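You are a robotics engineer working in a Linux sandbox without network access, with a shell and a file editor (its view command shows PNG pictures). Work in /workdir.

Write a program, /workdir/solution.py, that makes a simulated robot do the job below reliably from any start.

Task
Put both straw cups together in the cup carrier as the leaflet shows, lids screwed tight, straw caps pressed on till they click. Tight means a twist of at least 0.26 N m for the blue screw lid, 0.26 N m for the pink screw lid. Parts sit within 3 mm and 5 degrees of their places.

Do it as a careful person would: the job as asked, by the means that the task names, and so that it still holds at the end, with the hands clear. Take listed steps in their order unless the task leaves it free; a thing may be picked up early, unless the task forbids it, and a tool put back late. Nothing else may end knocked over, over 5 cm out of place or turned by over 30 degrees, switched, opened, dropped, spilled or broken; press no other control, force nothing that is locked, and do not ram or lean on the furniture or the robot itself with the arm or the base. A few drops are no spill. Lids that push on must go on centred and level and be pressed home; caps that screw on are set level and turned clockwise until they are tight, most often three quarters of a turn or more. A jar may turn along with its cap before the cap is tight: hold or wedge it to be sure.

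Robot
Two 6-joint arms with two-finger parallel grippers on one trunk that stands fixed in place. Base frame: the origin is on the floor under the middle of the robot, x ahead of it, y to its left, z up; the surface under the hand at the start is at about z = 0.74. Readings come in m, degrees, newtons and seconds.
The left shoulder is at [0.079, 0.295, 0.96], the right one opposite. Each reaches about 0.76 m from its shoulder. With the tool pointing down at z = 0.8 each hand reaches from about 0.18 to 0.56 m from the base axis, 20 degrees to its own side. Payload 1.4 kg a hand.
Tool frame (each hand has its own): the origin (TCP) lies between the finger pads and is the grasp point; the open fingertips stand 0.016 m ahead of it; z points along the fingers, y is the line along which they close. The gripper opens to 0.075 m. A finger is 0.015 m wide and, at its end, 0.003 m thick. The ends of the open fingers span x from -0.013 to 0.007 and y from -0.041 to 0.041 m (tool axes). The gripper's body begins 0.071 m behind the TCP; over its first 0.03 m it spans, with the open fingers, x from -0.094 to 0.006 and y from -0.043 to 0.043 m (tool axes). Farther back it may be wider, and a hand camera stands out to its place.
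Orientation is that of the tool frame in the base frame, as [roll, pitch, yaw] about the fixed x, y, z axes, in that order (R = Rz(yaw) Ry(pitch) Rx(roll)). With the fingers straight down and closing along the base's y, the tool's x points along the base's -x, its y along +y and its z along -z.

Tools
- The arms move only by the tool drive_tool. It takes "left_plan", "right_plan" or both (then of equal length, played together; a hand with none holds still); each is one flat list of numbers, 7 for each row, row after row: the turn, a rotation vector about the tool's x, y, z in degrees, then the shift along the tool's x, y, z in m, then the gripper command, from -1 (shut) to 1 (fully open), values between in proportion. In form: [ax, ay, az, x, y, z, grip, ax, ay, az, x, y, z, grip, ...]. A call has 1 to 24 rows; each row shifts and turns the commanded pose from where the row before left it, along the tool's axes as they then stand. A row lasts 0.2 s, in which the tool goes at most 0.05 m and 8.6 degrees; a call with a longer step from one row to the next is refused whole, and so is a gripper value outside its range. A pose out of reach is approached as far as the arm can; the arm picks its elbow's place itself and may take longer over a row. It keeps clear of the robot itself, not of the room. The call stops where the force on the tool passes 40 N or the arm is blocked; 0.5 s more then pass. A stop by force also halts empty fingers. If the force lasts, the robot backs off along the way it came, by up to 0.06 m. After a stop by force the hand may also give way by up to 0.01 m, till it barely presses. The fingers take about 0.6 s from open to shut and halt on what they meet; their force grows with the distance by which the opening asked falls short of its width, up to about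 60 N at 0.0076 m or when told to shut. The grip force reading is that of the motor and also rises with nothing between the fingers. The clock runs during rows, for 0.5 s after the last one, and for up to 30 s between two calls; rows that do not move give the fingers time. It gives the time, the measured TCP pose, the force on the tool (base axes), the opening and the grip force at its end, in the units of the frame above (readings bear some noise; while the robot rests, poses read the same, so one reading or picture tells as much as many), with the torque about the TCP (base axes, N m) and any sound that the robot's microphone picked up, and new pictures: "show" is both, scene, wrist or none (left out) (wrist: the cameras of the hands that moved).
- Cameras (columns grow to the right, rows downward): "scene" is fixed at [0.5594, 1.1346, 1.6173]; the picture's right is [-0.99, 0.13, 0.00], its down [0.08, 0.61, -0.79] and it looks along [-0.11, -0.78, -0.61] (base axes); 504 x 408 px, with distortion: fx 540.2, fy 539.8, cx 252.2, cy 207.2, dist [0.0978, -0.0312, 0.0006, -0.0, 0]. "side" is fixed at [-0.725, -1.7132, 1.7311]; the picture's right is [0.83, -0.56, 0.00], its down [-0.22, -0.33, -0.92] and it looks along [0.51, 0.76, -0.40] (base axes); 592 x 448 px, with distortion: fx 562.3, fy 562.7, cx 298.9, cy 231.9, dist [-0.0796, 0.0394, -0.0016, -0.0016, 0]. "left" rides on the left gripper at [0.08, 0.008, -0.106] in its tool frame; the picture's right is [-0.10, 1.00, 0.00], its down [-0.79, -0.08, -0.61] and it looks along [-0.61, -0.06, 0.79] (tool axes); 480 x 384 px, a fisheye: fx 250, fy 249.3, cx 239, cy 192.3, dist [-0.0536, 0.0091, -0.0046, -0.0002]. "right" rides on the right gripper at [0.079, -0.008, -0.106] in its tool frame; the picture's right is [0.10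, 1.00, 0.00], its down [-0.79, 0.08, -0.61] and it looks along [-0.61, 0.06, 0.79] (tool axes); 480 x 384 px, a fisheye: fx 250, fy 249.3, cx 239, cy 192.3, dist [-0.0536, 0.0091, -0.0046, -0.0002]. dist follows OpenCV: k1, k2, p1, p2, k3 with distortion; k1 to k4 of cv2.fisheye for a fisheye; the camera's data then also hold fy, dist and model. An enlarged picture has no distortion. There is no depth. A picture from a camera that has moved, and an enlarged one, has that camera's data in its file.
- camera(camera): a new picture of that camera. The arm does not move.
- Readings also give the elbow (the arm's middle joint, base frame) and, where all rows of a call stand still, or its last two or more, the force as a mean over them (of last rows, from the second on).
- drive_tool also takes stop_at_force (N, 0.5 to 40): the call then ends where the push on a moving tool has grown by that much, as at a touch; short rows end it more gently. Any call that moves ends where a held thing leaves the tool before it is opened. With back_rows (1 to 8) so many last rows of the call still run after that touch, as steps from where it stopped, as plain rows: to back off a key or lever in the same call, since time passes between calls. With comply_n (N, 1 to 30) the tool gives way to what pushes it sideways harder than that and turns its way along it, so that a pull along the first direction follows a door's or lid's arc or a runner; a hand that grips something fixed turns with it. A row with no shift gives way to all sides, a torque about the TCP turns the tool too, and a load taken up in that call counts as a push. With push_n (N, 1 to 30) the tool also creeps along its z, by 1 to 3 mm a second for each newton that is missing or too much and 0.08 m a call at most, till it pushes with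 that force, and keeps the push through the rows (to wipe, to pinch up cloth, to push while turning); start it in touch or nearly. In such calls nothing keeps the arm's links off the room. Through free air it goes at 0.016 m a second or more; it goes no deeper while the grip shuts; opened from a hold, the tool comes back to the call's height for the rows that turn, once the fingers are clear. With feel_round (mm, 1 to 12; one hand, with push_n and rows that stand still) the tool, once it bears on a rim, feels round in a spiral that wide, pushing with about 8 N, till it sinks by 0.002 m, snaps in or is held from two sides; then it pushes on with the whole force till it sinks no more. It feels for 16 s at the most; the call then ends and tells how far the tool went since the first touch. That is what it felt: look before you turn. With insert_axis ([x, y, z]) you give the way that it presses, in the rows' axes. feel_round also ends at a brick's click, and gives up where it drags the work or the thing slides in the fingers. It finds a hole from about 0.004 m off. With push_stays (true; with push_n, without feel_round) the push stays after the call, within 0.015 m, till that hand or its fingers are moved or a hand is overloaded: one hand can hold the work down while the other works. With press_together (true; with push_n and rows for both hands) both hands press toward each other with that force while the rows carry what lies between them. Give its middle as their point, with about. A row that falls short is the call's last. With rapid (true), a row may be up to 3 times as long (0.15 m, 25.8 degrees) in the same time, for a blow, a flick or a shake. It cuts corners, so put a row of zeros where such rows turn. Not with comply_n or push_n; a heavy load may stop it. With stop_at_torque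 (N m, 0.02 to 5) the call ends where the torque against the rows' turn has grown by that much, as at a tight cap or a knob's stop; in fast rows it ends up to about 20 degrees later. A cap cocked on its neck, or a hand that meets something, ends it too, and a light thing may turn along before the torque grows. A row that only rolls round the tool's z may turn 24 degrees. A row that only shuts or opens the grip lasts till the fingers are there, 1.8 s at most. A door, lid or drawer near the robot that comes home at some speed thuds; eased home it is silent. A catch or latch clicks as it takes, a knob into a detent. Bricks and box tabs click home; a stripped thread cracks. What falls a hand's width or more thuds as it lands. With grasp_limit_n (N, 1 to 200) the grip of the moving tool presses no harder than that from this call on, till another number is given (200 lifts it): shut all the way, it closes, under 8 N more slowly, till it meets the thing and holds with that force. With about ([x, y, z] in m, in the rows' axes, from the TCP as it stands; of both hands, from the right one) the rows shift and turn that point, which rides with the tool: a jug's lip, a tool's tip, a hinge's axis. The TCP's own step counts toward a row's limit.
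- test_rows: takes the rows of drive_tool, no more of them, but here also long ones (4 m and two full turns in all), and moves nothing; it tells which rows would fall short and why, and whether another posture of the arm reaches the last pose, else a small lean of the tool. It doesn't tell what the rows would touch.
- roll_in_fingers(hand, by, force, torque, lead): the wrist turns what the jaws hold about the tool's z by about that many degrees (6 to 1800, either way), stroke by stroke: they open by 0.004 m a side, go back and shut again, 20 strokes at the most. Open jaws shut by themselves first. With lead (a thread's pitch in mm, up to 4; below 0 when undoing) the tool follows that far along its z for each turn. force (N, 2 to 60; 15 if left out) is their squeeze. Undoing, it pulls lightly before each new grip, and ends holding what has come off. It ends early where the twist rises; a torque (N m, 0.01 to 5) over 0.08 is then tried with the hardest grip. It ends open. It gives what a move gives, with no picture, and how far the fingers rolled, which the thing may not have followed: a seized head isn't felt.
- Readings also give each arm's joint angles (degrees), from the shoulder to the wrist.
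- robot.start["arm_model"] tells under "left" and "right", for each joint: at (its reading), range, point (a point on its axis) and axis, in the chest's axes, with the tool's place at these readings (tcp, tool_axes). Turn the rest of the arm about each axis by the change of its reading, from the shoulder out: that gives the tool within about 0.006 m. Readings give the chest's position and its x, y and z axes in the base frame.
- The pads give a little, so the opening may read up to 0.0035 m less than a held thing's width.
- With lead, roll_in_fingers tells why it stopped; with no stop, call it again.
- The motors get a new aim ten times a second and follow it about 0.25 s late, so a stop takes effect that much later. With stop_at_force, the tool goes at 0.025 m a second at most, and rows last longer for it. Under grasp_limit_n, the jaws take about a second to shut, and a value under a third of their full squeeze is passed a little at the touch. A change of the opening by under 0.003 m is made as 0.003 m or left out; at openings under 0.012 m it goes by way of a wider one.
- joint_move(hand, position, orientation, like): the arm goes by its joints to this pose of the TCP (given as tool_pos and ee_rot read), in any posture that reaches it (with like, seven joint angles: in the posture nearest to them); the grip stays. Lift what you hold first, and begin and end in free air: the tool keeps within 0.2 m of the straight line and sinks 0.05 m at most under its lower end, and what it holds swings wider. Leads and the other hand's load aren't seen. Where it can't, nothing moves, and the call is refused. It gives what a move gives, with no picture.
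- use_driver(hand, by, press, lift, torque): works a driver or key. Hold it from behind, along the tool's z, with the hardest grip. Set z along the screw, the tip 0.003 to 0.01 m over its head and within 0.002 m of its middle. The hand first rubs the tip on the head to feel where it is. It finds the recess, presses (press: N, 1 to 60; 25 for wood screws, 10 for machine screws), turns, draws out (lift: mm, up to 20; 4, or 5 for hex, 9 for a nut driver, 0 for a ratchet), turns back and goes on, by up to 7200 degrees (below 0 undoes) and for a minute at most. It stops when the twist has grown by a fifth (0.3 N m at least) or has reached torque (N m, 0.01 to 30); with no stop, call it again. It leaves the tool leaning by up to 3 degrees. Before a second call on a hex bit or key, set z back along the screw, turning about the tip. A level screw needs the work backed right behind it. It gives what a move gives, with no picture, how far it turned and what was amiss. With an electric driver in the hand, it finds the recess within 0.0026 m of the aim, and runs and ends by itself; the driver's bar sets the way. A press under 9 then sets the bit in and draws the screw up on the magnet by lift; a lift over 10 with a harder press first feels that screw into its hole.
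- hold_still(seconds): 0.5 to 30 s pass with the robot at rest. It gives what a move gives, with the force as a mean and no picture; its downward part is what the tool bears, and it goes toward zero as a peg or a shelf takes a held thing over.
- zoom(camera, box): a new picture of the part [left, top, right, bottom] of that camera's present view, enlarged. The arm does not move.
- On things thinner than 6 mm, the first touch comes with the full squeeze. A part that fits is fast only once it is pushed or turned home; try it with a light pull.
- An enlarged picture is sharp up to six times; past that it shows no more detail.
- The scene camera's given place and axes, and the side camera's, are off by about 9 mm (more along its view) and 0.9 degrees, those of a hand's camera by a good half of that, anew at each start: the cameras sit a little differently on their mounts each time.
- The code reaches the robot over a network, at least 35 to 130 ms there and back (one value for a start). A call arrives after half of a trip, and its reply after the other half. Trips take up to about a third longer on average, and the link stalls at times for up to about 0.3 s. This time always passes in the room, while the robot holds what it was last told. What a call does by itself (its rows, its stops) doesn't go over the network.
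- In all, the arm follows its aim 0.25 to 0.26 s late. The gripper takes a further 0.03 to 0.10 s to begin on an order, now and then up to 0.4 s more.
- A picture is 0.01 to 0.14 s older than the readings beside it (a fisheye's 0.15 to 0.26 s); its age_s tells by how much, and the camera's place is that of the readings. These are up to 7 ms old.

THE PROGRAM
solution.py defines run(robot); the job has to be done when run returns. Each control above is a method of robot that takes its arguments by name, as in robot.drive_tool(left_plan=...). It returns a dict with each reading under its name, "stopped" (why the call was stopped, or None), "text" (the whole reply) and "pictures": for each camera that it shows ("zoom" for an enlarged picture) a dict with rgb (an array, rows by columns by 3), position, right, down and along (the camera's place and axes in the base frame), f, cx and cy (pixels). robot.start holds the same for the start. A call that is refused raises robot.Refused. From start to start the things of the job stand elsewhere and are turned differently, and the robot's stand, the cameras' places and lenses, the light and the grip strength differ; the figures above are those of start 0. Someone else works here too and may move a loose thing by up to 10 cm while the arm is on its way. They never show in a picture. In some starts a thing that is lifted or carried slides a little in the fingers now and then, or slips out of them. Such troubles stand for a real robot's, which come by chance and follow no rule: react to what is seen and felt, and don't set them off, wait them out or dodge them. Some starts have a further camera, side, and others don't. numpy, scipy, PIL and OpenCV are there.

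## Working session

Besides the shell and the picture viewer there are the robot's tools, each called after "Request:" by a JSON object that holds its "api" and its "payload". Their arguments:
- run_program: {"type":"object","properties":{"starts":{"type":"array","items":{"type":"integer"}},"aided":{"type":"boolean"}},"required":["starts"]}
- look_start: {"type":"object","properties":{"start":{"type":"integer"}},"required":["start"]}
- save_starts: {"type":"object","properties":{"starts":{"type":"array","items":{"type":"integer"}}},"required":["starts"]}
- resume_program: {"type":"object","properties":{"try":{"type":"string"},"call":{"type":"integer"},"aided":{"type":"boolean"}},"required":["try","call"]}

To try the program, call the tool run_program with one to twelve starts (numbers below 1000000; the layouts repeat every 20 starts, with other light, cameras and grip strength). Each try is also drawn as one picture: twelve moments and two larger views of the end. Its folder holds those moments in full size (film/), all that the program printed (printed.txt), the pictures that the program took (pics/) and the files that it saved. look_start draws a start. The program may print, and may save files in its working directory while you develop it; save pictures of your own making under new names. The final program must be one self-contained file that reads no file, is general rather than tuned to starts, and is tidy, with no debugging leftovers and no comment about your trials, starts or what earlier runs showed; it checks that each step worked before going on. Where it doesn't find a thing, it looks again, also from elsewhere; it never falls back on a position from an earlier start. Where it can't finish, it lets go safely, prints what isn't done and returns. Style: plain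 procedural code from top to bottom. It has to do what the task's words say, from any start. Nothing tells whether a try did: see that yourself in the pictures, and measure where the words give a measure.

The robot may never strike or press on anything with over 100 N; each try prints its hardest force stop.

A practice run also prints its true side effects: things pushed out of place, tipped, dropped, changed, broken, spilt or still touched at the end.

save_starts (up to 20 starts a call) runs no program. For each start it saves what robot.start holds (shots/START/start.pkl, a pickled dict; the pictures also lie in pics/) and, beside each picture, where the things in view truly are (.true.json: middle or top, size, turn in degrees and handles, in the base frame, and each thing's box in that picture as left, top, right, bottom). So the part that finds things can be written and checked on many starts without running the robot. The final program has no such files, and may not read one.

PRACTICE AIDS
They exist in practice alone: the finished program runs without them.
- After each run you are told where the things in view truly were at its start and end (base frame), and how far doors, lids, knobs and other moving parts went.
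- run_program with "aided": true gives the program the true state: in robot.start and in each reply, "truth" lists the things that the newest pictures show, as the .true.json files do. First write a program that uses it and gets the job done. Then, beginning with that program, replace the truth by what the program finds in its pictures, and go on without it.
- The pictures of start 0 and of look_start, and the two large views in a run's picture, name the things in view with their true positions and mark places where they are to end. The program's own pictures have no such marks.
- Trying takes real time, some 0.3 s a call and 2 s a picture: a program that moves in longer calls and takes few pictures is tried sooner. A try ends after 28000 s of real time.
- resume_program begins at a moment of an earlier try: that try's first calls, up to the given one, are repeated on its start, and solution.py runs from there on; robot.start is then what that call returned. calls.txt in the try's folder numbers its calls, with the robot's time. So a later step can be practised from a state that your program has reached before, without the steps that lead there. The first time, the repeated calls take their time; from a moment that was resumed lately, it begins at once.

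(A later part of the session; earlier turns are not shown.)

```bash
cd /workdir; cat src/c_motion.py src/d_look.py
```

```text
# ---------------------------------------------------------------- room for the arms

# The robot's own plate, and what lies beyond the work table: lowest and highest corners.
KEEP_OUT = np.array([[(-0.2, -0.5, 0.8), (0.175, 0.5, 0.895)], [(0.79, -1, 0.7), (1.2, 1, 0.9)],
                     [(0, 0.67, 0.7), (1.2, 1, 0.85)], [(0, -1, 0.7), (1.2, -0.67, 0.85)]])
BODY = np.array([(x, y, -86, 18) for x in (-77, -44, -11) for y in (-36, -12, 12, 36)]
                + [(-44, 0, z, 33) for z in (-115, -145)]
                + [(15, 0, -114, 14), (45, 0, -114, 12), (87, 0, -116, 23)]) / 1000
FINGER = np.array([(x, thick / 2, z, thick / 2)
                   for z, thick in ((14, 3), (7, 4), (0, 5), (-8, 7), (-16, 9), (-26, 15), (-38, 22), (-54, 28))
                   for x in np.linspace(7 - thick / 2, 0.87 * z - 18 + thick / 2, 4)]) / 1000


def placed(spheres, pose):
    return np.c_[spheres[:, :3] @ pose[1].T + pose[0], spheres[:, 3]]


def arm_spheres(hand, q, gap):
    """Spheres (x, y, z, radius) that fill the arm, and those that fill its fingers."""
    points, axes, tool = chain(hand, q)
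    links = np.vstack([np.linspace(points[2], points[3], 6), points[4], points[4] + 0.05 * axes[4]])
    finger = FINGER + [0, gap / 2, 0, 0]
    return (np.vstack([np.c_[links, np.full(len(links), 0.036)], placed(BODY, tool)]),
            placed(np.vstack([finger, finger * [1, -1, 1, 1]]), tool))


def load_spheres(hand):
    """Points all over what a hand holds, in its tool frame."""
    spheres, part = [], things.get(held_by(hand))
    if part is None:
        return np.zeros((0, 4))
    for radius, low, high in solids(part["kind"]):
        for z in np.linspace(low, high, 2 + int((high - low) / 0.015)):
            turns = np.linspace(0, 2 * np.pi, 12 if radius > 0.01 else 3, endpoint=False)
            spheres += [(radius * np.cos(turn), radius * np.sin(turn), z, 0) for turn in turns]
    return placed(np.array(spheres), part["in_hand"])


def boxes_of(named, boxes=()):
    """Things as rounded boxes: names, middles, axes, half sizes and radii."""
    boxes = list(boxes)
    for name, thing in named.items():
        p, R = thing["pose"]
        for solid in solids(thing["kind"]):
            radius, low, high = (solid[0], solid[1] * UP, solid[2] * UP) if len(solid) == 3 else (0, *solid)
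            boxes.append((name, p + R @ (low + high) / 2, R, (high - low) / 2, radius))
    return dict(zip(("names", "middle", "axes", "half", "radius"), map(np.array, zip(*boxes))))


def obstacles(hand, leave_out=(), parked=True):
    """All that a hand may hit: the surroundings, the things and the other arm, parked or as it is."""
    fixed = [("", (low + high) / 2, np.eye(3), (high - low) / 2, 0) for low, high in KEEP_OUT]
    world = boxes_of({name: thing for name, thing in things.items() if name not in leave_out and not carried(name)}, fixed)
    other = other_hand(hand)
    shapes = arm_spheres(other, PARKED[other] if parked else joints_for(other, true_pose(other)), WIDE_OPEN)
    world["arm"] = [spheres + [0, 0, 0, berth["arms"]] for spheres in shapes]
    return world


def distances(spheres, world):
    """The distance of the spheres from each of the boxes."""
    beyond = np.maximum(abs((spheres[:, :3] - world["middle"][:, None]) @ world["axes"]) - world["half"][:, None], 0)
    across = np.maximum(np.hypot(beyond[..., 0], beyond[..., 1]) - world["radius"][:, None], 0)
    return (np.hypot(across, beyond[..., 2]) - spheres[:, 3]).min(1)


def spacing(spheres, others):
    """The distance of each of the spheres from the nearest of some others."""
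    return (cdist(spheres[:, :3], others[:, :3]) - others[:, 3]).min(1) - spheres[:, 3]


def clearance(hand, q, gap, world, touching=None, load=None):
    """How far the arm and its load keep from everything; the fingers may be at the things in touching."""
    body, fingers = arm_spheres(hand, q, gap)
    if load is not None:
        fingers = np.vstack([fingers, placed(load, tool_at(hand, q))])
    gaps = [distances(body, world).min(), (body[:, 2] - body[:, 3]).min() - TABLE]
    if touching is None:
        gaps += [distances(fingers, world).min(), (fingers[:, 2] - fingers[:, 3]).min() - TABLE]
    else:
        gaps.append(distances(fingers, world)[~np.isin(world["names"], touching)].min())
    own, other = np.vstack([body, fingers[::3]]), np.vstack([world["arm"][0], world["arm"][1][::3]])
    return min(*gaps, spacing(own, other).min())


def raised(hand, q, lift, back=0):
    """The joints for the tool so much higher and drawn back, tipped outward as far as the reach needs."""
    p, R = tool_at(hand, q)
    for tip in range(0, 60, 6):
        higher = joints_for(hand, (p + lift * UP - back * R[:, 2], rot(-np.radians(tip) * about("z", q[0])[:, 1]) @ R))
        if joint_room(higher) > min(3, joint_room(q) - 0.1):
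            return higher
    return q


def dense(corners, degrees=2.5):
    path = [corners[0]]
    for a, b in zip(corners, corners[1:]):
        path += list(np.linspace(a, b, 2 + int(abs(b - a).max() / degrees))[1:])


def route(hand, goal):
    """A path of joint angles to a pose, over whatever stands between."""
    start, end, gap = joints_for(hand, true_pose(hand)), joints_for(hand, goal), arms[hand]["gap"]
    world, load = obstacles(hand, parked=False), load_spheres(hand)
    ends = [(tool_at(hand, q)[0], clearance(hand, q, gap, world, load=load) - 0.003) for q in (start, end)]
    detours = [(lift, 0) for lift in (0, 0.04, 0.08, 0.13, 0.19)] + [(0, 0.09), (0.05, 0.09)]
    best, best_margin = None, -0.015
    for first, second in sorted(product(detours, detours), key=np.sum):
        path, margin = dense([start, raised(hand, start, *first), raised(hand, end, *second), end]), 1
        for q in path:
            wanted = min(0.03, *(room + 0.25 * np.linalg.norm((tool_at(hand, q)[0] - p)[:2]) for p, room in ends))
            margin = min(margin, clearance(hand, q, gap, world, load=load) - wanted)
            if margin <= best_margin:
                break
        else:
            best, best_margin = path, margin
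            if margin >= 0:
                break
    if best is None:
        raise Trouble(f"no free way for the {hand} hand")
    return best


# ---------------------------------------------------------------- moving
# Each joint is a spring with friction. Its command is set ahead of the wanted angle by the lag
# that friction causes, and by the deflection that gives a wanted force.

STIFFNESS = np.radians([80, 80, 80, 10, 10, 10])
FRICTION = np.array([0.3, 0.89, 0.51, 0.45, 0.44, 0.43])
FRICTION_ONSET = np.array([0.15, 0.05, 0.07, 0.11, 0.11, 0.08])
SAG = np.array([0, -0.24, 0, -0.07, 0, 0])
WIDE_OPEN = 0.075
PARKED = {hand: np.array([40.0 * SIDE[hand], -5, 100, 70, 0, 0]) for hand in HANDS}


def other_hand(hand):
    return HANDS[1 - HANDS.index(hand)]


def held_by(hand):
    return next((name for name, thing in things.items() if thing["held"] == hand), None)


def joints_read(reply, hand):
    turn = Rotation.from_euler("xyz", reply[hand + "_ee_rot"], degrees=True)
    return joints_for(hand, (np.array(reply[hand + "_tool_pos"]), turn.as_matrix()))


def note(reply):
    heard.append(reply.get("heard") or "")
    for hand, arm in arms.items():
        q = joints_read(reply, hand)
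        arm.update(q=q, travel=arm["travel"] + abs(q - arm["q"]), gap=reply[hand + "_finger_gap"],
                   force=np.array(reply[hand + "_ft_force"]), torque=np.array(reply[hand + "_torque"]))


def waypoints(hand, path):
    """The commanded poses from now on through a list of joint angles, no more than a row apart."""
    poses = [tool_at(hand, arms[hand]["aim"])]
    for aim in path:
        start, step = poses[-1], twist_between(poses[-1], tool_at(hand, aim))
        parts = 1 + int(max(np.degrees(np.linalg.norm(step[:3])) / 8.5, np.linalg.norm(step[3:]) / 0.049))
        poses += [twisted(start, step * (i + 1) / parts) for i in range(parts)]
    return poses


def rows_through(poses, grip):
    steps = [compose(inverse(a), b) for a, b in zip(poses, poses[1:])]
    return [float(value) for p, R in steps for value in (*np.degrees(rotvec(R)), *p, grip)]


def send(robot, aims, still=1, **options):
    """Command each hand through its list of joint angles."""
    poses = {hand: waypoints(hand, path) for hand, path in aims.items()}
    count = max(map(len, poses.values())) + still
    for series in poses.values():
        series += series[-1:] * (count - len(series))
    for first in range(0, count - 1, 24):
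        reply = robot.drive_tool(**{hand + "_plan": rows_through(series[first:first + 25], arms[hand]["grip"])
                                    for hand, series in poses.items()}, **options)
        note(reply)
        short = re.search(r"out of reach.*?row (\d+).*", reply["text"])
        if reply["stopped"] or short:
            for hand, series in poses.items():
                arm = arms[hand]
                pressing = not reply["stopped"] and arm["force"][2] > 7
                arm["aim"] = joints_for(hand, series[first + int(short[1]) - 1]) if pressing else arm["q"] + SAG
                arm["lag"] = np.zeros(6)
            berth["arms"] += 0.005 * ("other arm" in reply["text"])
            raise Trouble(reply["stopped"] or short[0])
    for hand, path in aims.items():
        arms[hand]["aim"] = [arms[hand]["aim"], *path][-1]


def paced(hand, path, speed):
    """Points on a path of joint angles, one for each row, with a gentle start and end."""
    poses = [tool_at(hand, q) for q in path]
    steps = np.array([twist_between(a, b) for a, b in zip(poses, poses[1:])])
    rows = np.maximum(np.degrees(np.linalg.norm(steps[:, :3], axis=1)) / 7.5, np.linalg.norm(steps[:, 3:], axis=1) / speed / 0.2)
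    along = np.r_[0, np.cumsum(rows + 1e-9)]
    count = int(along[-1] + 2.3) if along[-1] > 0.5 else 1
    pace = np.cumsum(np.minimum(1, 0.4 * np.minimum(np.arange(1, count + 1), np.arange(count, 0, -1))))
    return np.array([np.interp(pace / pace[-1] * along[-1], along, column) for column in np.transpose(path)]).T


def deflection(hand, q, force, twist=0):
    """How far the command must lie ahead for the fingers to push down with a force and to twist clockwise."""
    push = -force * UP
    return jacobian(hand, q).T @ np.r_[np.cross(PINCH * tool_at(hand, q)[1][:, 2], push) - twist * UP, push] / STIFFNESS


def follow(robot, paths, speed=0.22, still=1, force=0):
    """Move along paths of joint angles, which are meant as those of an arm without errors."""
    aims = {}
    for hand, path in paths.items():
        arm, aims[hand] = arms[hand], []
        before = arm["q"]
        for point in paced(hand, path, speed):
            q = true_joints(hand, tool_at(hand, point))
            arm["lag"] = arm["lag"] + (np.sign(q - before) * FRICTION - arm["lag"]) * (1 - np.exp(-abs(q - before) / FRICTION_ONSET))
            aims[hand].append(np.clip(q + arm["lag"] + SAG + deflection(hand, q, force), JOINT_LOW, JOINT_HIGH))
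            before = q
    send(robot, aims, still)


def settle_lag(hand, start):
    """After a free move, bring the believed command into line with where the arm has got to."""
    arm = arms[hand]
    trust = np.exp(-abs(arm["q"] - start) / 1.5)
    seen = np.clip(arm["aim"] - arm["q"] - SAG, -1.2 * FRICTION, 1.2 * FRICTION)
    arm["lag"] = trust * seen + (1 - trust) * arm["lag"]
    arm["aim"] = arm["q"] + arm["lag"] + SAG


def line(hand, goal):
    start = true_pose(hand)
    twist = twist_between(start, goal)
    count = 2 + int(np.linalg.norm(twist[3:]) / 0.01 + np.linalg.norm(twist[:3]) / 0.05)
    path = [joints_for(hand, twisted(start, share * twist)) for share in np.linspace(0, 1, count)]
    if min(map(joint_room, path[1:])) < -1:
        raise Trouble(f"out of the {hand} hand's reach")
    return path


def move_freely(robot, paths, speed=0.22, still=1):
    starts = {hand: arms[hand]["q"] for hand in paths}
    follow(robot, paths, speed, still)
    for hand, start in starts.items():
        settle_lag(hand, start)


def move(robot, hand, goal, speed=0.1, still=1):
    """Move straight to a pose through free air."""
    move_freely(robot, {hand: line(hand, goal)}, speed, still)


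def rise(robot, hand, lift):
    """Take the tool up, tipping it if the reach needs that."""
    q = joints_for(hand, true_pose(hand))
    path = [raised(hand, q, share * lift) for share in np.linspace(0, 1, 2 + int(lift / 0.01))]
    move_freely(robot, {hand: path}, 0.08)


def turn_joints(robot, hand, turns):
    """Turn some joints by a little, and leave the others stuck where they are."""
    arm = arms[hand]
    lag = np.where(turns == 0, arm["lag"], np.sign(turns) * FRICTION)
    rows = 1 + int(abs(turns).max() / 0.6)
    send(robot, {hand: np.linspace(arm["aim"], arm["aim"] + turns + 0.8 * (lag - arm["lag"]), rows + 1)[1:]})
    arm["lag"] = lag


def travel(robot, hand, goal):
    """Go to a pose over the things on the table; a hand that is watching makes room first."""
    arms[hand]["watching"] = False
    if arms[other_hand(hand)]["watching"]:
        park(robot, other_hand(hand))
    move_freely(robot, {hand: route(hand, goal)}, still=2)


def park(robot, hand):
    parked = tool_at(hand, PARKED[hand])
    if np.linalg.norm(true_pose(hand)[0] - parked[0]) > 0.04:
        travel(robot, hand, parked)


def set_gap(robot, hand, gap, rows=3):
    arms[hand]["grip"] = float(np.clip(2 * gap / WIDE_OPEN - 1, -1, 1))
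    send(robot, {hand: []}, rows)


def shut(robot, hand, force):
    arms[hand]["grip"] = -1.0
    send(robot, {hand: []}, 5, grasp_limit_n=force)


def press(robot, hand, force, pose=None, rows=4, still=2):
    """Change the push on something that holds the tool at a pose."""
    arm = arms[hand]
    q = arm["q"] if pose is None else true_joints(hand, pose)
    arm["lag"] = np.zeros(6)
    send(robot, {hand: np.linspace(arm["aim"], q + SAG + deflection(hand, q, force), rows + 1)[1:]}, still)


def unload(robot, hand, pose=None):
    press(robot, hand, 0, pose, 3, 1)
    arms[hand]["lag"] = np.clip(arms[hand]["aim"] - arms[hand]["q"] - SAG, -FRICTION, FRICTION)


# ---------------------------------------------------------------- keeping the map up to date
# Each thing has a pose with a covariance ("doubt") and may rest "on" another, be "held" by a
# hand or be "lost". A held part's pose in the hand is as uncertain as it is "loose". A part that
# is "home" has only its play, in millimetres; a straw can also sway about the hole in its lid.
# One camera can't tell how far off a slender part is, so both hands look at those.

PLAY = {"bumper": 0.55, "cup": 0.25, "basket": 0.9, "lid": 0.2, "straw": 0.6, "cap": 0.3}
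STRAW_PIVOT = 0.079
SLENDER = ("straw", "cap")


def doubt_of(turn, shift, axes=np.eye(3)):
    """A covariance from spreads in degrees about, and millimetres along, some axes."""
    spread = np.kron(np.eye(2), axes) * np.r_[np.radians(turn), np.array(shift) / 1000]
    return spread @ spread.T


def upright(thing):
    return thing["pose"][1][2, 2] > 0.7


def freedom(thing, shift, turn=0.3):
    """The covariance of a thing that may have slid by so many millimetres on what bears it."""
    kind = thing["kind"]
    lean = 0.8 if kind == "straw" and thing["on"] == "stand" else 0
    if kind in PROFILE and upright(thing):
        turn = 0
    return doubt_of([lean, lean, turn], [shift, shift, 0.1])


def stack_under(name):
    """The names of a thing and of all that bears it."""
    return [name] + stack_under(things[name]["on"]) if name else []


def lost(name):
    return any(things[other]["lost"] for other in stack_under(name))


def carried(name):
    return any(things[other]["held"] for other in stack_under(name))


def known(hand=""):
    """The things whose place is known; of carried ones, only that in this hand."""
    return {name: thing for name, thing in things.items() if not lost(name) and (thing["held"] == hand or not carried(name))}


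def put(name, pose):
    """Give a thing a new pose; what it bears goes along."""
    change = compose(pose, inverse(things[name]["pose"]))
    if things[name]["kind"] in PROFILE:
        change = pose[0] - things[name]["pose"][0], np.eye(3)
    for other, thing in things.items():
        if name in stack_under(other)[1:]:
            thing["pose"] = compose(change, thing["pose"])
    things[name]["pose"] = pose


def jostled(name, shift=1.5):
    """Allow for a push on all that stands together with a thing."""
    for other, thing in things.items():
        if stack_under(other)[-1] == stack_under(name)[-1]:
            sway = 1.5 * shift * (thing["kind"] == "straw" and thing["home"] and other in stack_under(name))
            thing["doubt"] = thing["doubt"] + freedom(thing, shift, shift) + doubt_of([sway, sway, 0], [0] * 3)


def take_view(robot, hand, spots=()):
    """The hand camera's picture once the arm is at rest, with enlargements of spots given as (point, radius)."""
    arm = arms[hand]
    for _ in range(3):
        pictures = [robot.camera(camera=hand)["pictures"][hand]]
        place, axes = compose(tool_at(hand, arm["q"]), nominal_mount(hand))
        if angle(pictures[0]["along"], axes[:, 2]) < 0.3 and np.linalg.norm(pictures[0]["position"] - place) < 0.0016:
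            break
        send(robot, {hand: []})
    camera = compose(true_pose(hand), arm["mount"])
    height, width = pictures[0]["rgb"].shape[:2]
    for point, radius in spots:
        u, v = pixels(pictures[0], camera, point)[0]
        half = np.clip(pictures[0]["f"] * radius / np.linalg.norm(point - camera[0]), 40, 110)
        box = [int(np.clip(value, 0, limit)) for value, limit in
               ((u - half, width), (v - half, height), (u + half, width), (v + half, height))]
        if min(box[2] - box[0], box[3] - box[1]) > 45:
            pictures.append(robot.zoom(camera=hand, box=box)["pictures"]["zoom"])
    return view_of(hand, pictures)


def view_of(hand, pictures):
    arm, other = arms[hand], other_hand(hand)
    body, fingers = arm_spheres(other, joints_for(other, true_pose(other)), arms[other]["gap"])
    spheres = np.vstack([body + [0, 0, 0, 0.004], fingers + [0, 0, 0, 0.0015]])
    read = tool_at(hand, arm["q"])
    return dict(hand=hand, posture=posture(hand, arm["q"]), read=read, gap=arm["gap"], raw=pictures,
                other=spheres[np.linalg.norm(spheres[:, :3] - read[0], axis=1) < 0.3])


def made_ready(views):
    """Prepare the views' pictures and set their tool poses as expected. Returns those poses' covariance."""
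    twists, doubt = errors_at([view["posture"] for view in views])
    for view, twist in zip(views, twists):
        if "pictures" not in view:
            view["pictures"] = [prepare(picture, view["hand"], view["gap"]) for picture in view["raw"]]
        view["mount"] = arms[view["hand"]]["mount"]
        view["tool"] = view["expected"] = twisted(view["read"], twist)
    return doubt + np.kron(np.eye(len(views)), doubt_of([0.25] * 3, [1.2] * 3))


def fixes_from(views, doubt, after):
    """What a fit, with these covariances before and after, tells of each arm's error."""
    fixes = []
    for i, view in enumerate(views):
        own = np.s_[6 * i:6 * i + 6, 6 * i:6 * i + 6]
        information = np.linalg.inv(after[own]) - np.linalg.inv(doubt[own])
        surprise = np.linalg.solve(doubt[own], twist_between(view["expected"], view["tool"]))
        fixes.append(dict(view["posture"], information=information,
                          evidence=information @ twist_between(view["read"], view["tool"]) + surprise))
    return fixes


def trial_item(views, name, slide=0, turn=0):
    """A copy of a thing to be fitted; a held one may have slid or turned between the fingers."""
    item, view, both = dict(things[name], name=name), views[0], len(views) > 1
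    kind = item["kind"]
    if item["home"] and not item["held"]:
        doubt = freedom(item, PLAY[kind]) + doubt_of([0] * 3, UP * (kind == "lid"))
        if kind == "straw":
            doubt[:2, :2] = item["doubt"][:2, :2] + np.radians(0.6 if both else 0.1) ** 2 * np.eye(2)
        return dict(item, tied=True, doubt=doubt, pivot=STRAW_PIVOT * (kind == "straw"))
    if not item["held"]:
        return dict(item, doubt=item["doubt"] + freedom(item, 0.3, 0.1))
    (p, R), turned, loose = item["in_hand"], about("y", turn), max(item["loose"], 0.5 * both)
    item["pose"] = compose(view["tool"], (PINCH * UP + turned @ (p - slide * R[:, 2] - PINCH * UP), turned @ R))
    axis, jaws = item["pose"][1][:, 2], view["tool"][1][:, 1]
    blind = unit(pivot_of(item) - compose(view["tool"], view["mount"])[0]) * (kind in SLENDER and not both)
    across = block_diag(np.eye(3) - np.outer(axis, axis), np.eye(3) - np.outer(blind, blind))
    turns, shifts = ([0.15, 0.5 * both, 0.15], [0.6, 0.08, 0.6]) if kind == "cap" else ([0.4, 1.5, 0.4], [0.6, 0.3, 0.6])
    item["doubt"] = loose ** 2 * across @ doubt_of(turns, shifts, view["tool"][1]) @ across
    if kind == "bumper":
        item["squeeze"] = np.eye(3) - np.outer(jaws, jaws) * max(0, 1 - view["gap"] / WIDTH["bumper"])
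    return item


def find_in_hand(view, name):
    """Try several ways in which a held part may have slipped, and keep the one that fits best."""
    doubt, best, others = made_ready([view]), None, list(known().values())
    slips = [(slide, 0) for slide in (0, 0.005, 0.011, -0.005)]
    slips += [(0, turn) for turn in (5, -5, 13, -13, 25, -25) if things[name]["kind"] != "cap"]
    for slide, turn in slips:
        item = trial_item([view], name, slide, turn)
        fit([dict(view)], doubt, [item], 7, others)
        if best is None or merit(item) > merit(best) + 0.08:
            best = item
        if support(best) > 0.75:
            break
    trace("   in hand", name, round(support(best), 2), best["shown"], slide, turn)
    if support(best) > 0.3:
        things[name]["in_hand"] = compose(inverse(view["tool"]), best["pose"])


def find_nearby(view, name, others):
    """Seek a thing a little way from where it was. Returns whether it is there."""
    thing = things[name]
    item = dict(thing, doubt=thing["doubt"] + freedom(thing, 6, 3))
    fit([dict(view, expected=view["tool"])], doubt_of([0.1] * 3, [0.5] * 3), [item], 16, others)
    if support(item) < 0.5 or item["shown"][0] < 20 or np.linalg.norm(middle(item) - middle(thing)) > 0.02:
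        return False
    put(name, item["pose"])
    jostled(name, 2)
    return True


def best_fit(views, names, blockers):
    """Fit things to views, seeking narrowly and widely. Returns the better fit's views, items and covariances."""
    fits = []
    for widest, trust in ((7, 1), (12, 0.95)):
        doubt = made_ready(views)
        trials, items = [dict(view) for view in views], [trial_item(views, name) for name in names]
        after = fit(trials, doubt, items, widest, blockers)
        fits.append((trust * sum(item["fitting"].sum() for item in items), trials, items, doubt, after))
    return max(fits, key=lambda option: option[0])[1:]


def take_in(views):
    """Correct the map and the arms' errors from views, and mark as lost what is clearly not where it was.

    What the first view's hand holds is fitted too. Returns the names of the things that are seen.
    """
    present, held = known(views[0]["hand"]), held_by(views[0]["hand"])
    blockers = [present.pop("leaflet")] if "leaflet" in present else []
    names = sorted(present, key=lambda name: len(stack_under(name)))
    for name in names:
        if things[name]["home"] and not things[name]["held"]:
            things[name]["pose"] = home_pose(name)
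    if held and things[held]["loose"] > 1:
        find_in_hand(views[0], held)
    missing, seen = {}, []
    for _ in range(3):
        names = [name for name in names if not set(stack_under(name)) & set(missing)]
        if not names:
            return seen
        views, items, doubt, after = best_fit(views, names, blockers)
        poor = [item for item in items if item["shown"].sum() >= 24 and support(item) < 0.3 and not item.get("tied")]
        for item in poor:
            others = blockers + [other for other in items if other is not item]
            if item["held"] or not find_nearby(views[item["shown"].argmax()], item["name"], others):
                missing[item["name"]] = item
        if not poor:
            break
    trace("   missing", {name: (item["shown"], round(support(item), 2)) for name, item in missing.items()}) if missing else 0
    learn(fixes_from(views, doubt, after))
    for i, item in enumerate(items, len(views)):
        name, shown = item["name"], item["shown"].sum() >= 10 and support(item) >= 0.3
        seen += [name] * bool(shown)
        if shown and item["held"]:
            things[name].update(pose=item["pose"], in_hand=compose(inverse(views[0]["tool"]), item["pose"]), loose=0.05)
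        elif shown or "carrier" in stack_under(name) and (item.get("tied") or not item["on"]):
            put(name, item["pose"])
            things[name]["doubt"] = after[6 * i:6 * i + 6, 6 * i:6 * i + 6]
    for name, item in missing.items():
        if seen and item["shown"].sum() >= 40 and support(item) < 0.17 and not item["on"] and not item["held"]:
            things[name]["lost"] = True
    return seen


def look(robot, hand, *spots):
    """Take a hand's view into the map, and the other's if that is watching. Returns the names of the things seen."""
    hands = [hand] + [other_hand(hand)] * arms[other_hand(hand)]["watching"]
    return take_in([take_view(robot, each, spots) for each in hands])
```

```bash
cd /workdir; cat src/f_plan.py src/h_job.py
```

```text
# ---------------------------------------------------------------- choosing grips
# A part is pinched across its axis at some height, a little ahead of the TCP. Tilt is the angle
# between the fingers and that axis, spin the turn about it. A lying cap that can't be reached so
# is pinched askew, and laid down elsewhere.

Grip = namedtuple("Grip", "hand height tilt skew", defaults=[0])

PINCH = 0.009
PINCH_HEIGHT = {"bumper": 0.025, "cup": 0.066, "basket": 0.075, "lid": 0.012, "straw": 0.1262, "cap": 0.015}
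WIDTH = {"bumper": 0.059, "cup": 0.052, "basket": 0.047, "lid": 0.058, "straw": 0.008, "cap": 0.018}
# How high a part's foot sits over that of the part it goes on, and how far above that it meets the opening.
SEAT = {"bumper": 0.005, "cup": 0.004, "basket": 0.0244, "lid": 0.082, "straw": -0.054, "cap": 0.1145}
ENTRY = {"bumper": 0.0116, "cup": 0.028, "basket": 0.0696, "lid": 0.0215, "straw": 0.084, "cap": 0.0155}
HOVER = 0.04
# A cup is held at these heights from its lid's foot, by a hand that comes down from higher up.
HOLD_HEIGHTS = (-0.039, -0.031, -0.023, -0.017)
HOLD_TILTS = (-75, -67, -60, -52, -45, -38)
HOLD_HOVER = 0.075
SHORT_STROKE = 10
TILTS = range(-180, 180, 5)
SKEW_COST = {0: 0, 90: 3, 30: 8, 60: 8, 120: 8, 150: 8}


def seat_of(name):
    """The pose in which a part is to be set on its base."""
    kind, (p, R) = things[name]["kind"], things[BASE[name]]["pose"]
    if kind == "cap":
        return point_on((p, R), SEAT[kind]), R
    if kind == "bumper":
        across = POCKET[0] * (-1 if things[name]["colour"] == "blue" else 1)
        p = p + R @ [across / 1000, POCKET[1] / 1000, 0]
    return p + SEAT[kind] * UP, np.eye(3)


def home_pose(name):
    """The pose of a part that is home: a lid may be high on its thread, and a straw keeps its lean."""
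    p, R = seat_of(name)
    if things[name]["kind"] == "straw":
        R = things[name]["pose"][1]
        p = p + STRAW_PIVOT * (UP - R[:, 2])
    return p + thread_left(name) * UP, R


def mouth_of(name):
    """The pose in which a part meets its opening; for a cap that is on, that in which it rests on an upright straw."""
    if things[name]["on"]:
        return shifted(seat_of(BASE[name]), (SEAT["cap"] + PROUD["cap"]) * UP)
    seat = seat_of(name)
    return point_on(seat, ENTRY[things[name]["kind"]]), seat[1]


def way_out(kind, base):
    """How far a part must be lifted to be clear of what it rests on."""
    return ENTRY[kind] + 0.015 if base not in (None, "stand") else 0.05 if base else 0.03


def axis_frame(R):
    """A round part's orientation with a spin that depends on its axis alone."""
    if R[2, 2] > 0.7:
        return swing(UP, R[:, 2])
    if R[2, 2] < -0.7:
        return swing(-UP, R[:, 2]) @ about("y", 180)
    return about("z", np.degrees(np.arctan2(R[1, 2], R[0, 2]))) @ about("y", angle(R[:, 2], UP))


def grasp_pose(pose, grip, spin):
    """The tool pose for a grip on a part, with the fingertips kept off the table."""
    R = about("z", grip.skew) @ axis_frame(pose[1]) @ about("z", spin) @ about("y", -grip.tilt) @ FINGERS_DOWN
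    p = point_on(pose, grip.height) - PINCH * R[:, 2]
    return p + max(0, TABLE + 0.001 - p[2] - 0.0155 * R[2, 2] + 0.006 * abs(R[2, 0])) * UP, R


def opening(kind, skew=0):
    return min(WIDE_OPEN, WIDTH[kind] + (0.027 if skew else 0.018))


def joint_strain(hand, poses):
    """The joints for some tool poses, and what speaks against them; infinite where they can't be had."""
    joints, room = [], 90
    for pose in poses:
        joints.append(joints_for(hand, pose))
        room = min(room, joint_room(joints[-1]))
        if room < 3:
            return np.inf, joints
    return max(0, 14 - room) ** 2 / 25 + (joints[0][4] / 45) ** 2 + (joints[0][5] / 100) ** 2, joints


def crowding(hand, joints, gap, world, touching):
    free = 1000 * min(clearance(hand, q, gap, world, touching) for q in joints)
    return max(0, 24 - free) ** 2 / 40 if free > 3 else np.inf


def grips_at(name, pose, base, grips):
    """For each of the grips that can hold a part at a pose on a base, and over it: the least cost and its spin.

    Grips like those that the part has had before cost more, so that a new try goes another way.
    """
    kind, touching, best = things[name]["kind"], [name] + stack_under(base), {}
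    others = [thing for other, thing in known().items() if other not in touching]
    worlds = {hand: obstacles(hand, [name]) for hand in HANDS}
    lifts = np.array([0, 1, 0.5]) * max(HOVER, way_out(kind, base))
    watched = point_on(pose, ENTRY[kind] if base else PINCH_HEIGHT[kind])
    for grip in grips:
        hand, options = grip.hand, []
        stale = sum(old._replace(tilt=grip.tilt) == grip and abs(old.tilt - grip.tilt) <= 10 for old in things[name]["tried"])
        for spin in range(-180, 180, 15 if abs(pose[1][2, 2]) > 0.7 else 180):
            tool = grasp_pose(pose, grip, spin)
            if tool[1][2, 2] < 0.4:
                options.append((*joint_strain(hand, [shifted(tool, lift * UP) for lift in lifts]), spin, tool))
        for cost, joints, spin, tool in sorted(options, key=lambda option: option[0]):
            if cost >= best.get(grip, [np.inf])[0]:
                break
            if joints[0][2] < 60:
                cost += max(0, 44 - true_joints(hand, tool)[2]) ** 2 / 12
            eye = compose(shifted(tool, lifts[1] * UP), arms[hand]["mount"])[0]
            cost += crowding(hand, joints, opening(kind, grip.skew), worlds[hand], touching) + stale ** 2 / 2
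            cost += 6 * hidden(watched[None], eye, others)[0] + ((angle(tool[1][:, 2], -UP) - 10) / 35) ** 2
            if cost < best.get(grip, [np.inf])[0]:
                best[grip] = cost, spin
    return best


def best_transfer(here, there):
    """The cost of the cheapest grip that serves at two places, and that grip; infinite if there is none."""
    return min([(here[grip][0] + there[grip][0] + SKEW_COST[grip.skew], grip) for grip in here if grip in there],
               default=(np.inf, None))


def free_spots(name):
    """Roomy places on the table within easy reach, the best first."""
    world = obstacles("left", [name])
    spots = np.array([(x, y) for x in np.arange(0.27, 0.6, 0.025) for y in np.arange(-0.45, 0.46, 0.025)])
    room = np.array([distances(np.array([[*spot, TABLE + 0.01, 0], [*spot, TABLE + 0.09, 0]]), world).min() for spot in spots])
    near = np.linalg.norm(spots - things[name]["pose"][0][:2], axis=1)
    merit = np.minimum(room, 0.11) - 0.15 * np.hypot(spots[:, 0] - 0.38, 0.5 * spots[:, 1]) - 0.05 * near
    chosen = []
    for i in np.argsort(-merit):
        if room[i] > 0.03 + max(WIDTH[things[name]["kind"]], PROFILE[things[name]["kind"]][-1][1] / 1000) / 2:
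            if all(np.linalg.norm(spots[i] - other) > 0.09 for other in chosen):
                chosen.append(spots[i])
    return chosen[:8]


def plan_move(name):
    """The grip and spin with which to pick a part, and where to lay it down first if that grip can't take it home."""
    part = things[name]
    kind, pose = part["kind"], part["pose"]
    height = PINCH_HEIGHT[kind]
    if pose[1][2, 2] < -0.7:
        height = min(height, PROFILE[kind][-1][1] / 1000 - 0.018)
    grips = [Grip(hand, height, tilt) for hand in HANDS for tilt in TILTS]
    here, home = grips_at(name, pose, part["on"], grips), grips_at(name, seat_of(name), BASE[name], grips)
    (cost, grip), relay = best_transfer(here, home), None
    if cost > 12:
        if kind == "cap" and abs(pose[1][2, 2]) < 0.7:
            here.update(grips_at(name, pose, part["on"], [g._replace(skew=skew) for g in grips for skew in SKEW_COST if skew]))
        grips = sorted(here, key=lambda g: here[g][0] + SKEW_COST[g.skew])[:25] + list(home)
        rests = [] if upright(part) else [(heading, 90) for heading in range(0, 360, 30)]
        rests += [(0, 0)] * (kind not in SLENDER)
        for spot in free_spots(name):
            for rest in rests:
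                place = resting(kind, spot, *rest)
                there = grips_at(name, place, None, set(grips))
                first, candidate = best_transfer(here, there)
                total = first + 6 + min(40, best_transfer(there, home)[0])
                if total < cost:
                    cost, grip, relay = total, candidate, place
            if relay and cost < 14 + here[grip][0] + SKEW_COST[grip.skew]:
                break
    if cost == np.inf:
        raise Trouble("no hand can move it")
    trace("plan", name, round(cost, 1), grip, here[grip][1], relay and relay[0])
    return grip, here[grip][1], relay


def stations(name, grips, hover):
    """Where a hand can come down on a lid or its cup: for each grip and spin, the room, the strain and the arm's spheres."""
    hand, found = grips[0].hand, {}
    world, touching = obstacles(hand), [f"{things[name]['colour']} {kind}" for kind in ("bumper", "cup", "basket", "lid")]
    for grip, spin in product(grips, range(0, 360, 10)):
        tool = grasp_pose(things[name]["pose"], grip, spin)
        cost, joints = joint_strain(hand, [shifted(tool, lift * UP) for lift in (0, hover / 2, hover)])
        if cost < np.inf and joint_room(joints[0]) > 4:
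            room = min(clearance(hand, q, WIDE_OPEN, world, touching) for q in joints)
            if room > 0.002:
                shapes = [arm_spheres(hand, q, WIDE_OPEN) for q in joints[::2]]
                found[grip, spin] = room, cost, np.array([np.vstack([body[4:], fingers[::3]]) for body, fingers in shapes])
    return found


def plan_stroke(name):
    """The grip for a long stroke that turns a lid, and its first and last spin."""
    options = []
    for grip in (Grip(hand, PINCH_HEIGHT["lid"], tilt) for hand in HANDS for tilt in range(0, 50, 10)):
        free, length = stations(name, [grip], HOVER), 0
        for spin in range(720, 0, -10):
            room, cost, _ = free.get((grip, spin % 360), (0, 0, None))
            length = length + 10 if room > 0.01 and cost < 5 else 0
            options.append((min(length, 200) - abs(grip.tilt - 10) + length / 100, grip, spin + length - 10, spin))
    _, grip, first, last = max(options)
    if first - last < 30:
        raise Trouble("no hand can turn it")
    return grip, first, last


def plan_tightening(name):
    """The grips and spins for one hand to hold a cup and for the other to give its lid a short stroke, if there is room."""
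    options = []
    for holder in HANDS:
        holds = stations(name, [Grip(holder, *way) for way in product(HOLD_HEIGHTS, HOLD_TILTS)], HOLD_HOVER)
        turns = stations(name, [Grip(other_hand(holder), PINCH_HEIGHT["lid"], tilt) for tilt in range(-45, 70, 10)], HOVER)
        spheres = np.reshape([turn[2] for turn in turns.values()], (-1, 4))
        for hold, (room, cost, own) in holds.items() if turns else ():
            gaps = spacing(spheres, own[0]).reshape(len(turns), -1).min(1) - berth["arms"]
            rooms = {turn: min(room, gap, turns[turn][0], 0.02) for turn, gap in zip(turns, gaps) if gap > 0.002}
            for grip, spin in rooms:
                least = min(rooms.get((grip, (spin - back) % 360), 0) for back in range(0, SHORT_STROKE + 1, 10))
                strain = cost + turns[grip, spin][1] + abs(grip.tilt - 15) / 15
                options += [(least - strain / 3000, least, *hold, grip, spin)] if least > 0.006 else []
    trace("tightening", max(options, default=None))
    return max(options, default=())[2:]


# ---------------------------------------------------------------- the job

def recover(robot, name):
    """After a trouble, free the fingers unless they carry the part, and take the hands up."""
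    part = things[name]
    for hand in HANDS:
        if arms[hand]["watching"]:
            park(robot, hand)
    if part["held"] and not part["on"]:
        lift_out(robot, name)
        check_hold(robot, name)
        return
    if part["held"]:
        let_go(robot, name, opening(part["kind"]))
    heights = {hand: true_pose(hand)[0][2] - TABLE for hand in HANDS}
    low = sorted((hand for hand in HANDS if heights[hand] < 0.21), key=heights.get)
    for hand in low[::-1]:
        set_gap(robot, hand, max(arms[hand]["gap"], opening(part["kind"])))
        rise(robot, hand, max(0.04, 0.13 - heights[hand]))
        if hand != low[0]:
            park(robot, hand)


def advance(robot, name, stuck):
    """Do the next thing that a part needs. Returns whether it needs nothing more."""
    part = things[name]
    for other in (stack_under(BASE[name]) + stack_under(name))[::-1]:
        if things[other]["lost"] or other == name and not part["held"] and not upright(part):
            find(robot, other)
    if part["held"]:
        (put_aside if stuck else insert)(robot, name)
        return False
    for other, thing in things.items():
        if thing["lost"] and not thing.get("sought") and other != "leaflet":
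            thing["sought"] = True
            find(robot, other)
    part["home"] = settled(name)
    if not part["home"]:
        grip, spin, relay = plan_move(name)
        pick(robot, name, grip, spin)
        heard.clear()
        if relay:
            set_down(robot, name, [relay])
        else:
            insert(robot, name)
    elif part["kind"] == "lid" and part["turned"] < FREE_TURNING:
        screw(robot, name)
    elif part["kind"] == "lid" and not part.get("tight"):
        plan, neighbour = plan_tightening(name), f"{COLOURS[1 - COLOURS.index(part['colour'])]} cup"
        if plan:
            tighten(robot, name, *plan)
        elif not things[neighbour]["home"] or not persist(robot, neighbour, clear_away):
            raise Trouble("there is no room for both hands")
    elif part["kind"] == "cap" and (not snapped() or angle(part["pose"][1][:, 2], UP) > 1 + part["pressed"]):
        click(robot, name)
    else:
        return True
    return False


def clear_away(robot, name, stuck):
    """Do the next thing to stand a cup aside, with what is in it. Returns whether it stands aside."""
    cup = things[name]
    cup["home"] = False
    if cup["held"]:
        put_aside(robot, name)
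    elif cup["lost"]:
        find(robot, name)
    elif cup["on"] and not stuck:
        pick(robot, name, *plan_move(name)[:2])
    return not cup["on"] and not cup["held"]


def persist(robot, name, step):
    """Repeat a step with a part till it is done, starting afresh after each trouble. Returns whether that worked."""
    troubles = 0
    for _ in range(14):
        try:
            if troubles:
                recover(robot, name)
            done, troubles = step(robot, name, troubles >= 3), 0
            trace("STATE", name, done)
            if done:
                return True
        except (Trouble, robot.Refused, np.linalg.LinAlgError) as trouble:
            print(f"{name}: {trouble}")
            troubles += 1
    with suppress(Trouble, robot.Refused):
        recover(robot, name)
        if things[name]["held"]:
            put_aside(robot, name)
    with suppress(Trouble, robot.Refused):
        if things[name]["held"]:
            things[name]["lost"] = True
            let_go(robot, name, WIDE_OPEN)
    return False


def run(robot):
    for hand in HANDS:
        q = joints_read(robot.start, hand)
        arms[hand] = dict(q=q, aim=q + SAG, lag=np.zeros(6), travel=np.zeros(6), gap=WIDE_OPEN, grip=1.0,
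                          mount=nominal_mount(hand), watching=False)
    parts, done = [f"{colour} {kind}" for kind in PROFILE for colour in COLOURS], []
    try:
        survey(robot)
        trace("STATE", "surveyed")
        for name in parts:
            if BASE[name] in ["carrier", *done] and persist(robot, name, advance):
                done.append(name)
            done = [other for other in done if things[other]["home"] or persist(robot, other, advance)]
        for hand in HANDS:
            park(robot, hand)
    except (Trouble, robot.Refused) as trouble:
        print(trouble)
    undone = [name for name in parts if name not in done]
    print("Not done: " + ", ".join(undone) if undone else "Both cups are together.")
```

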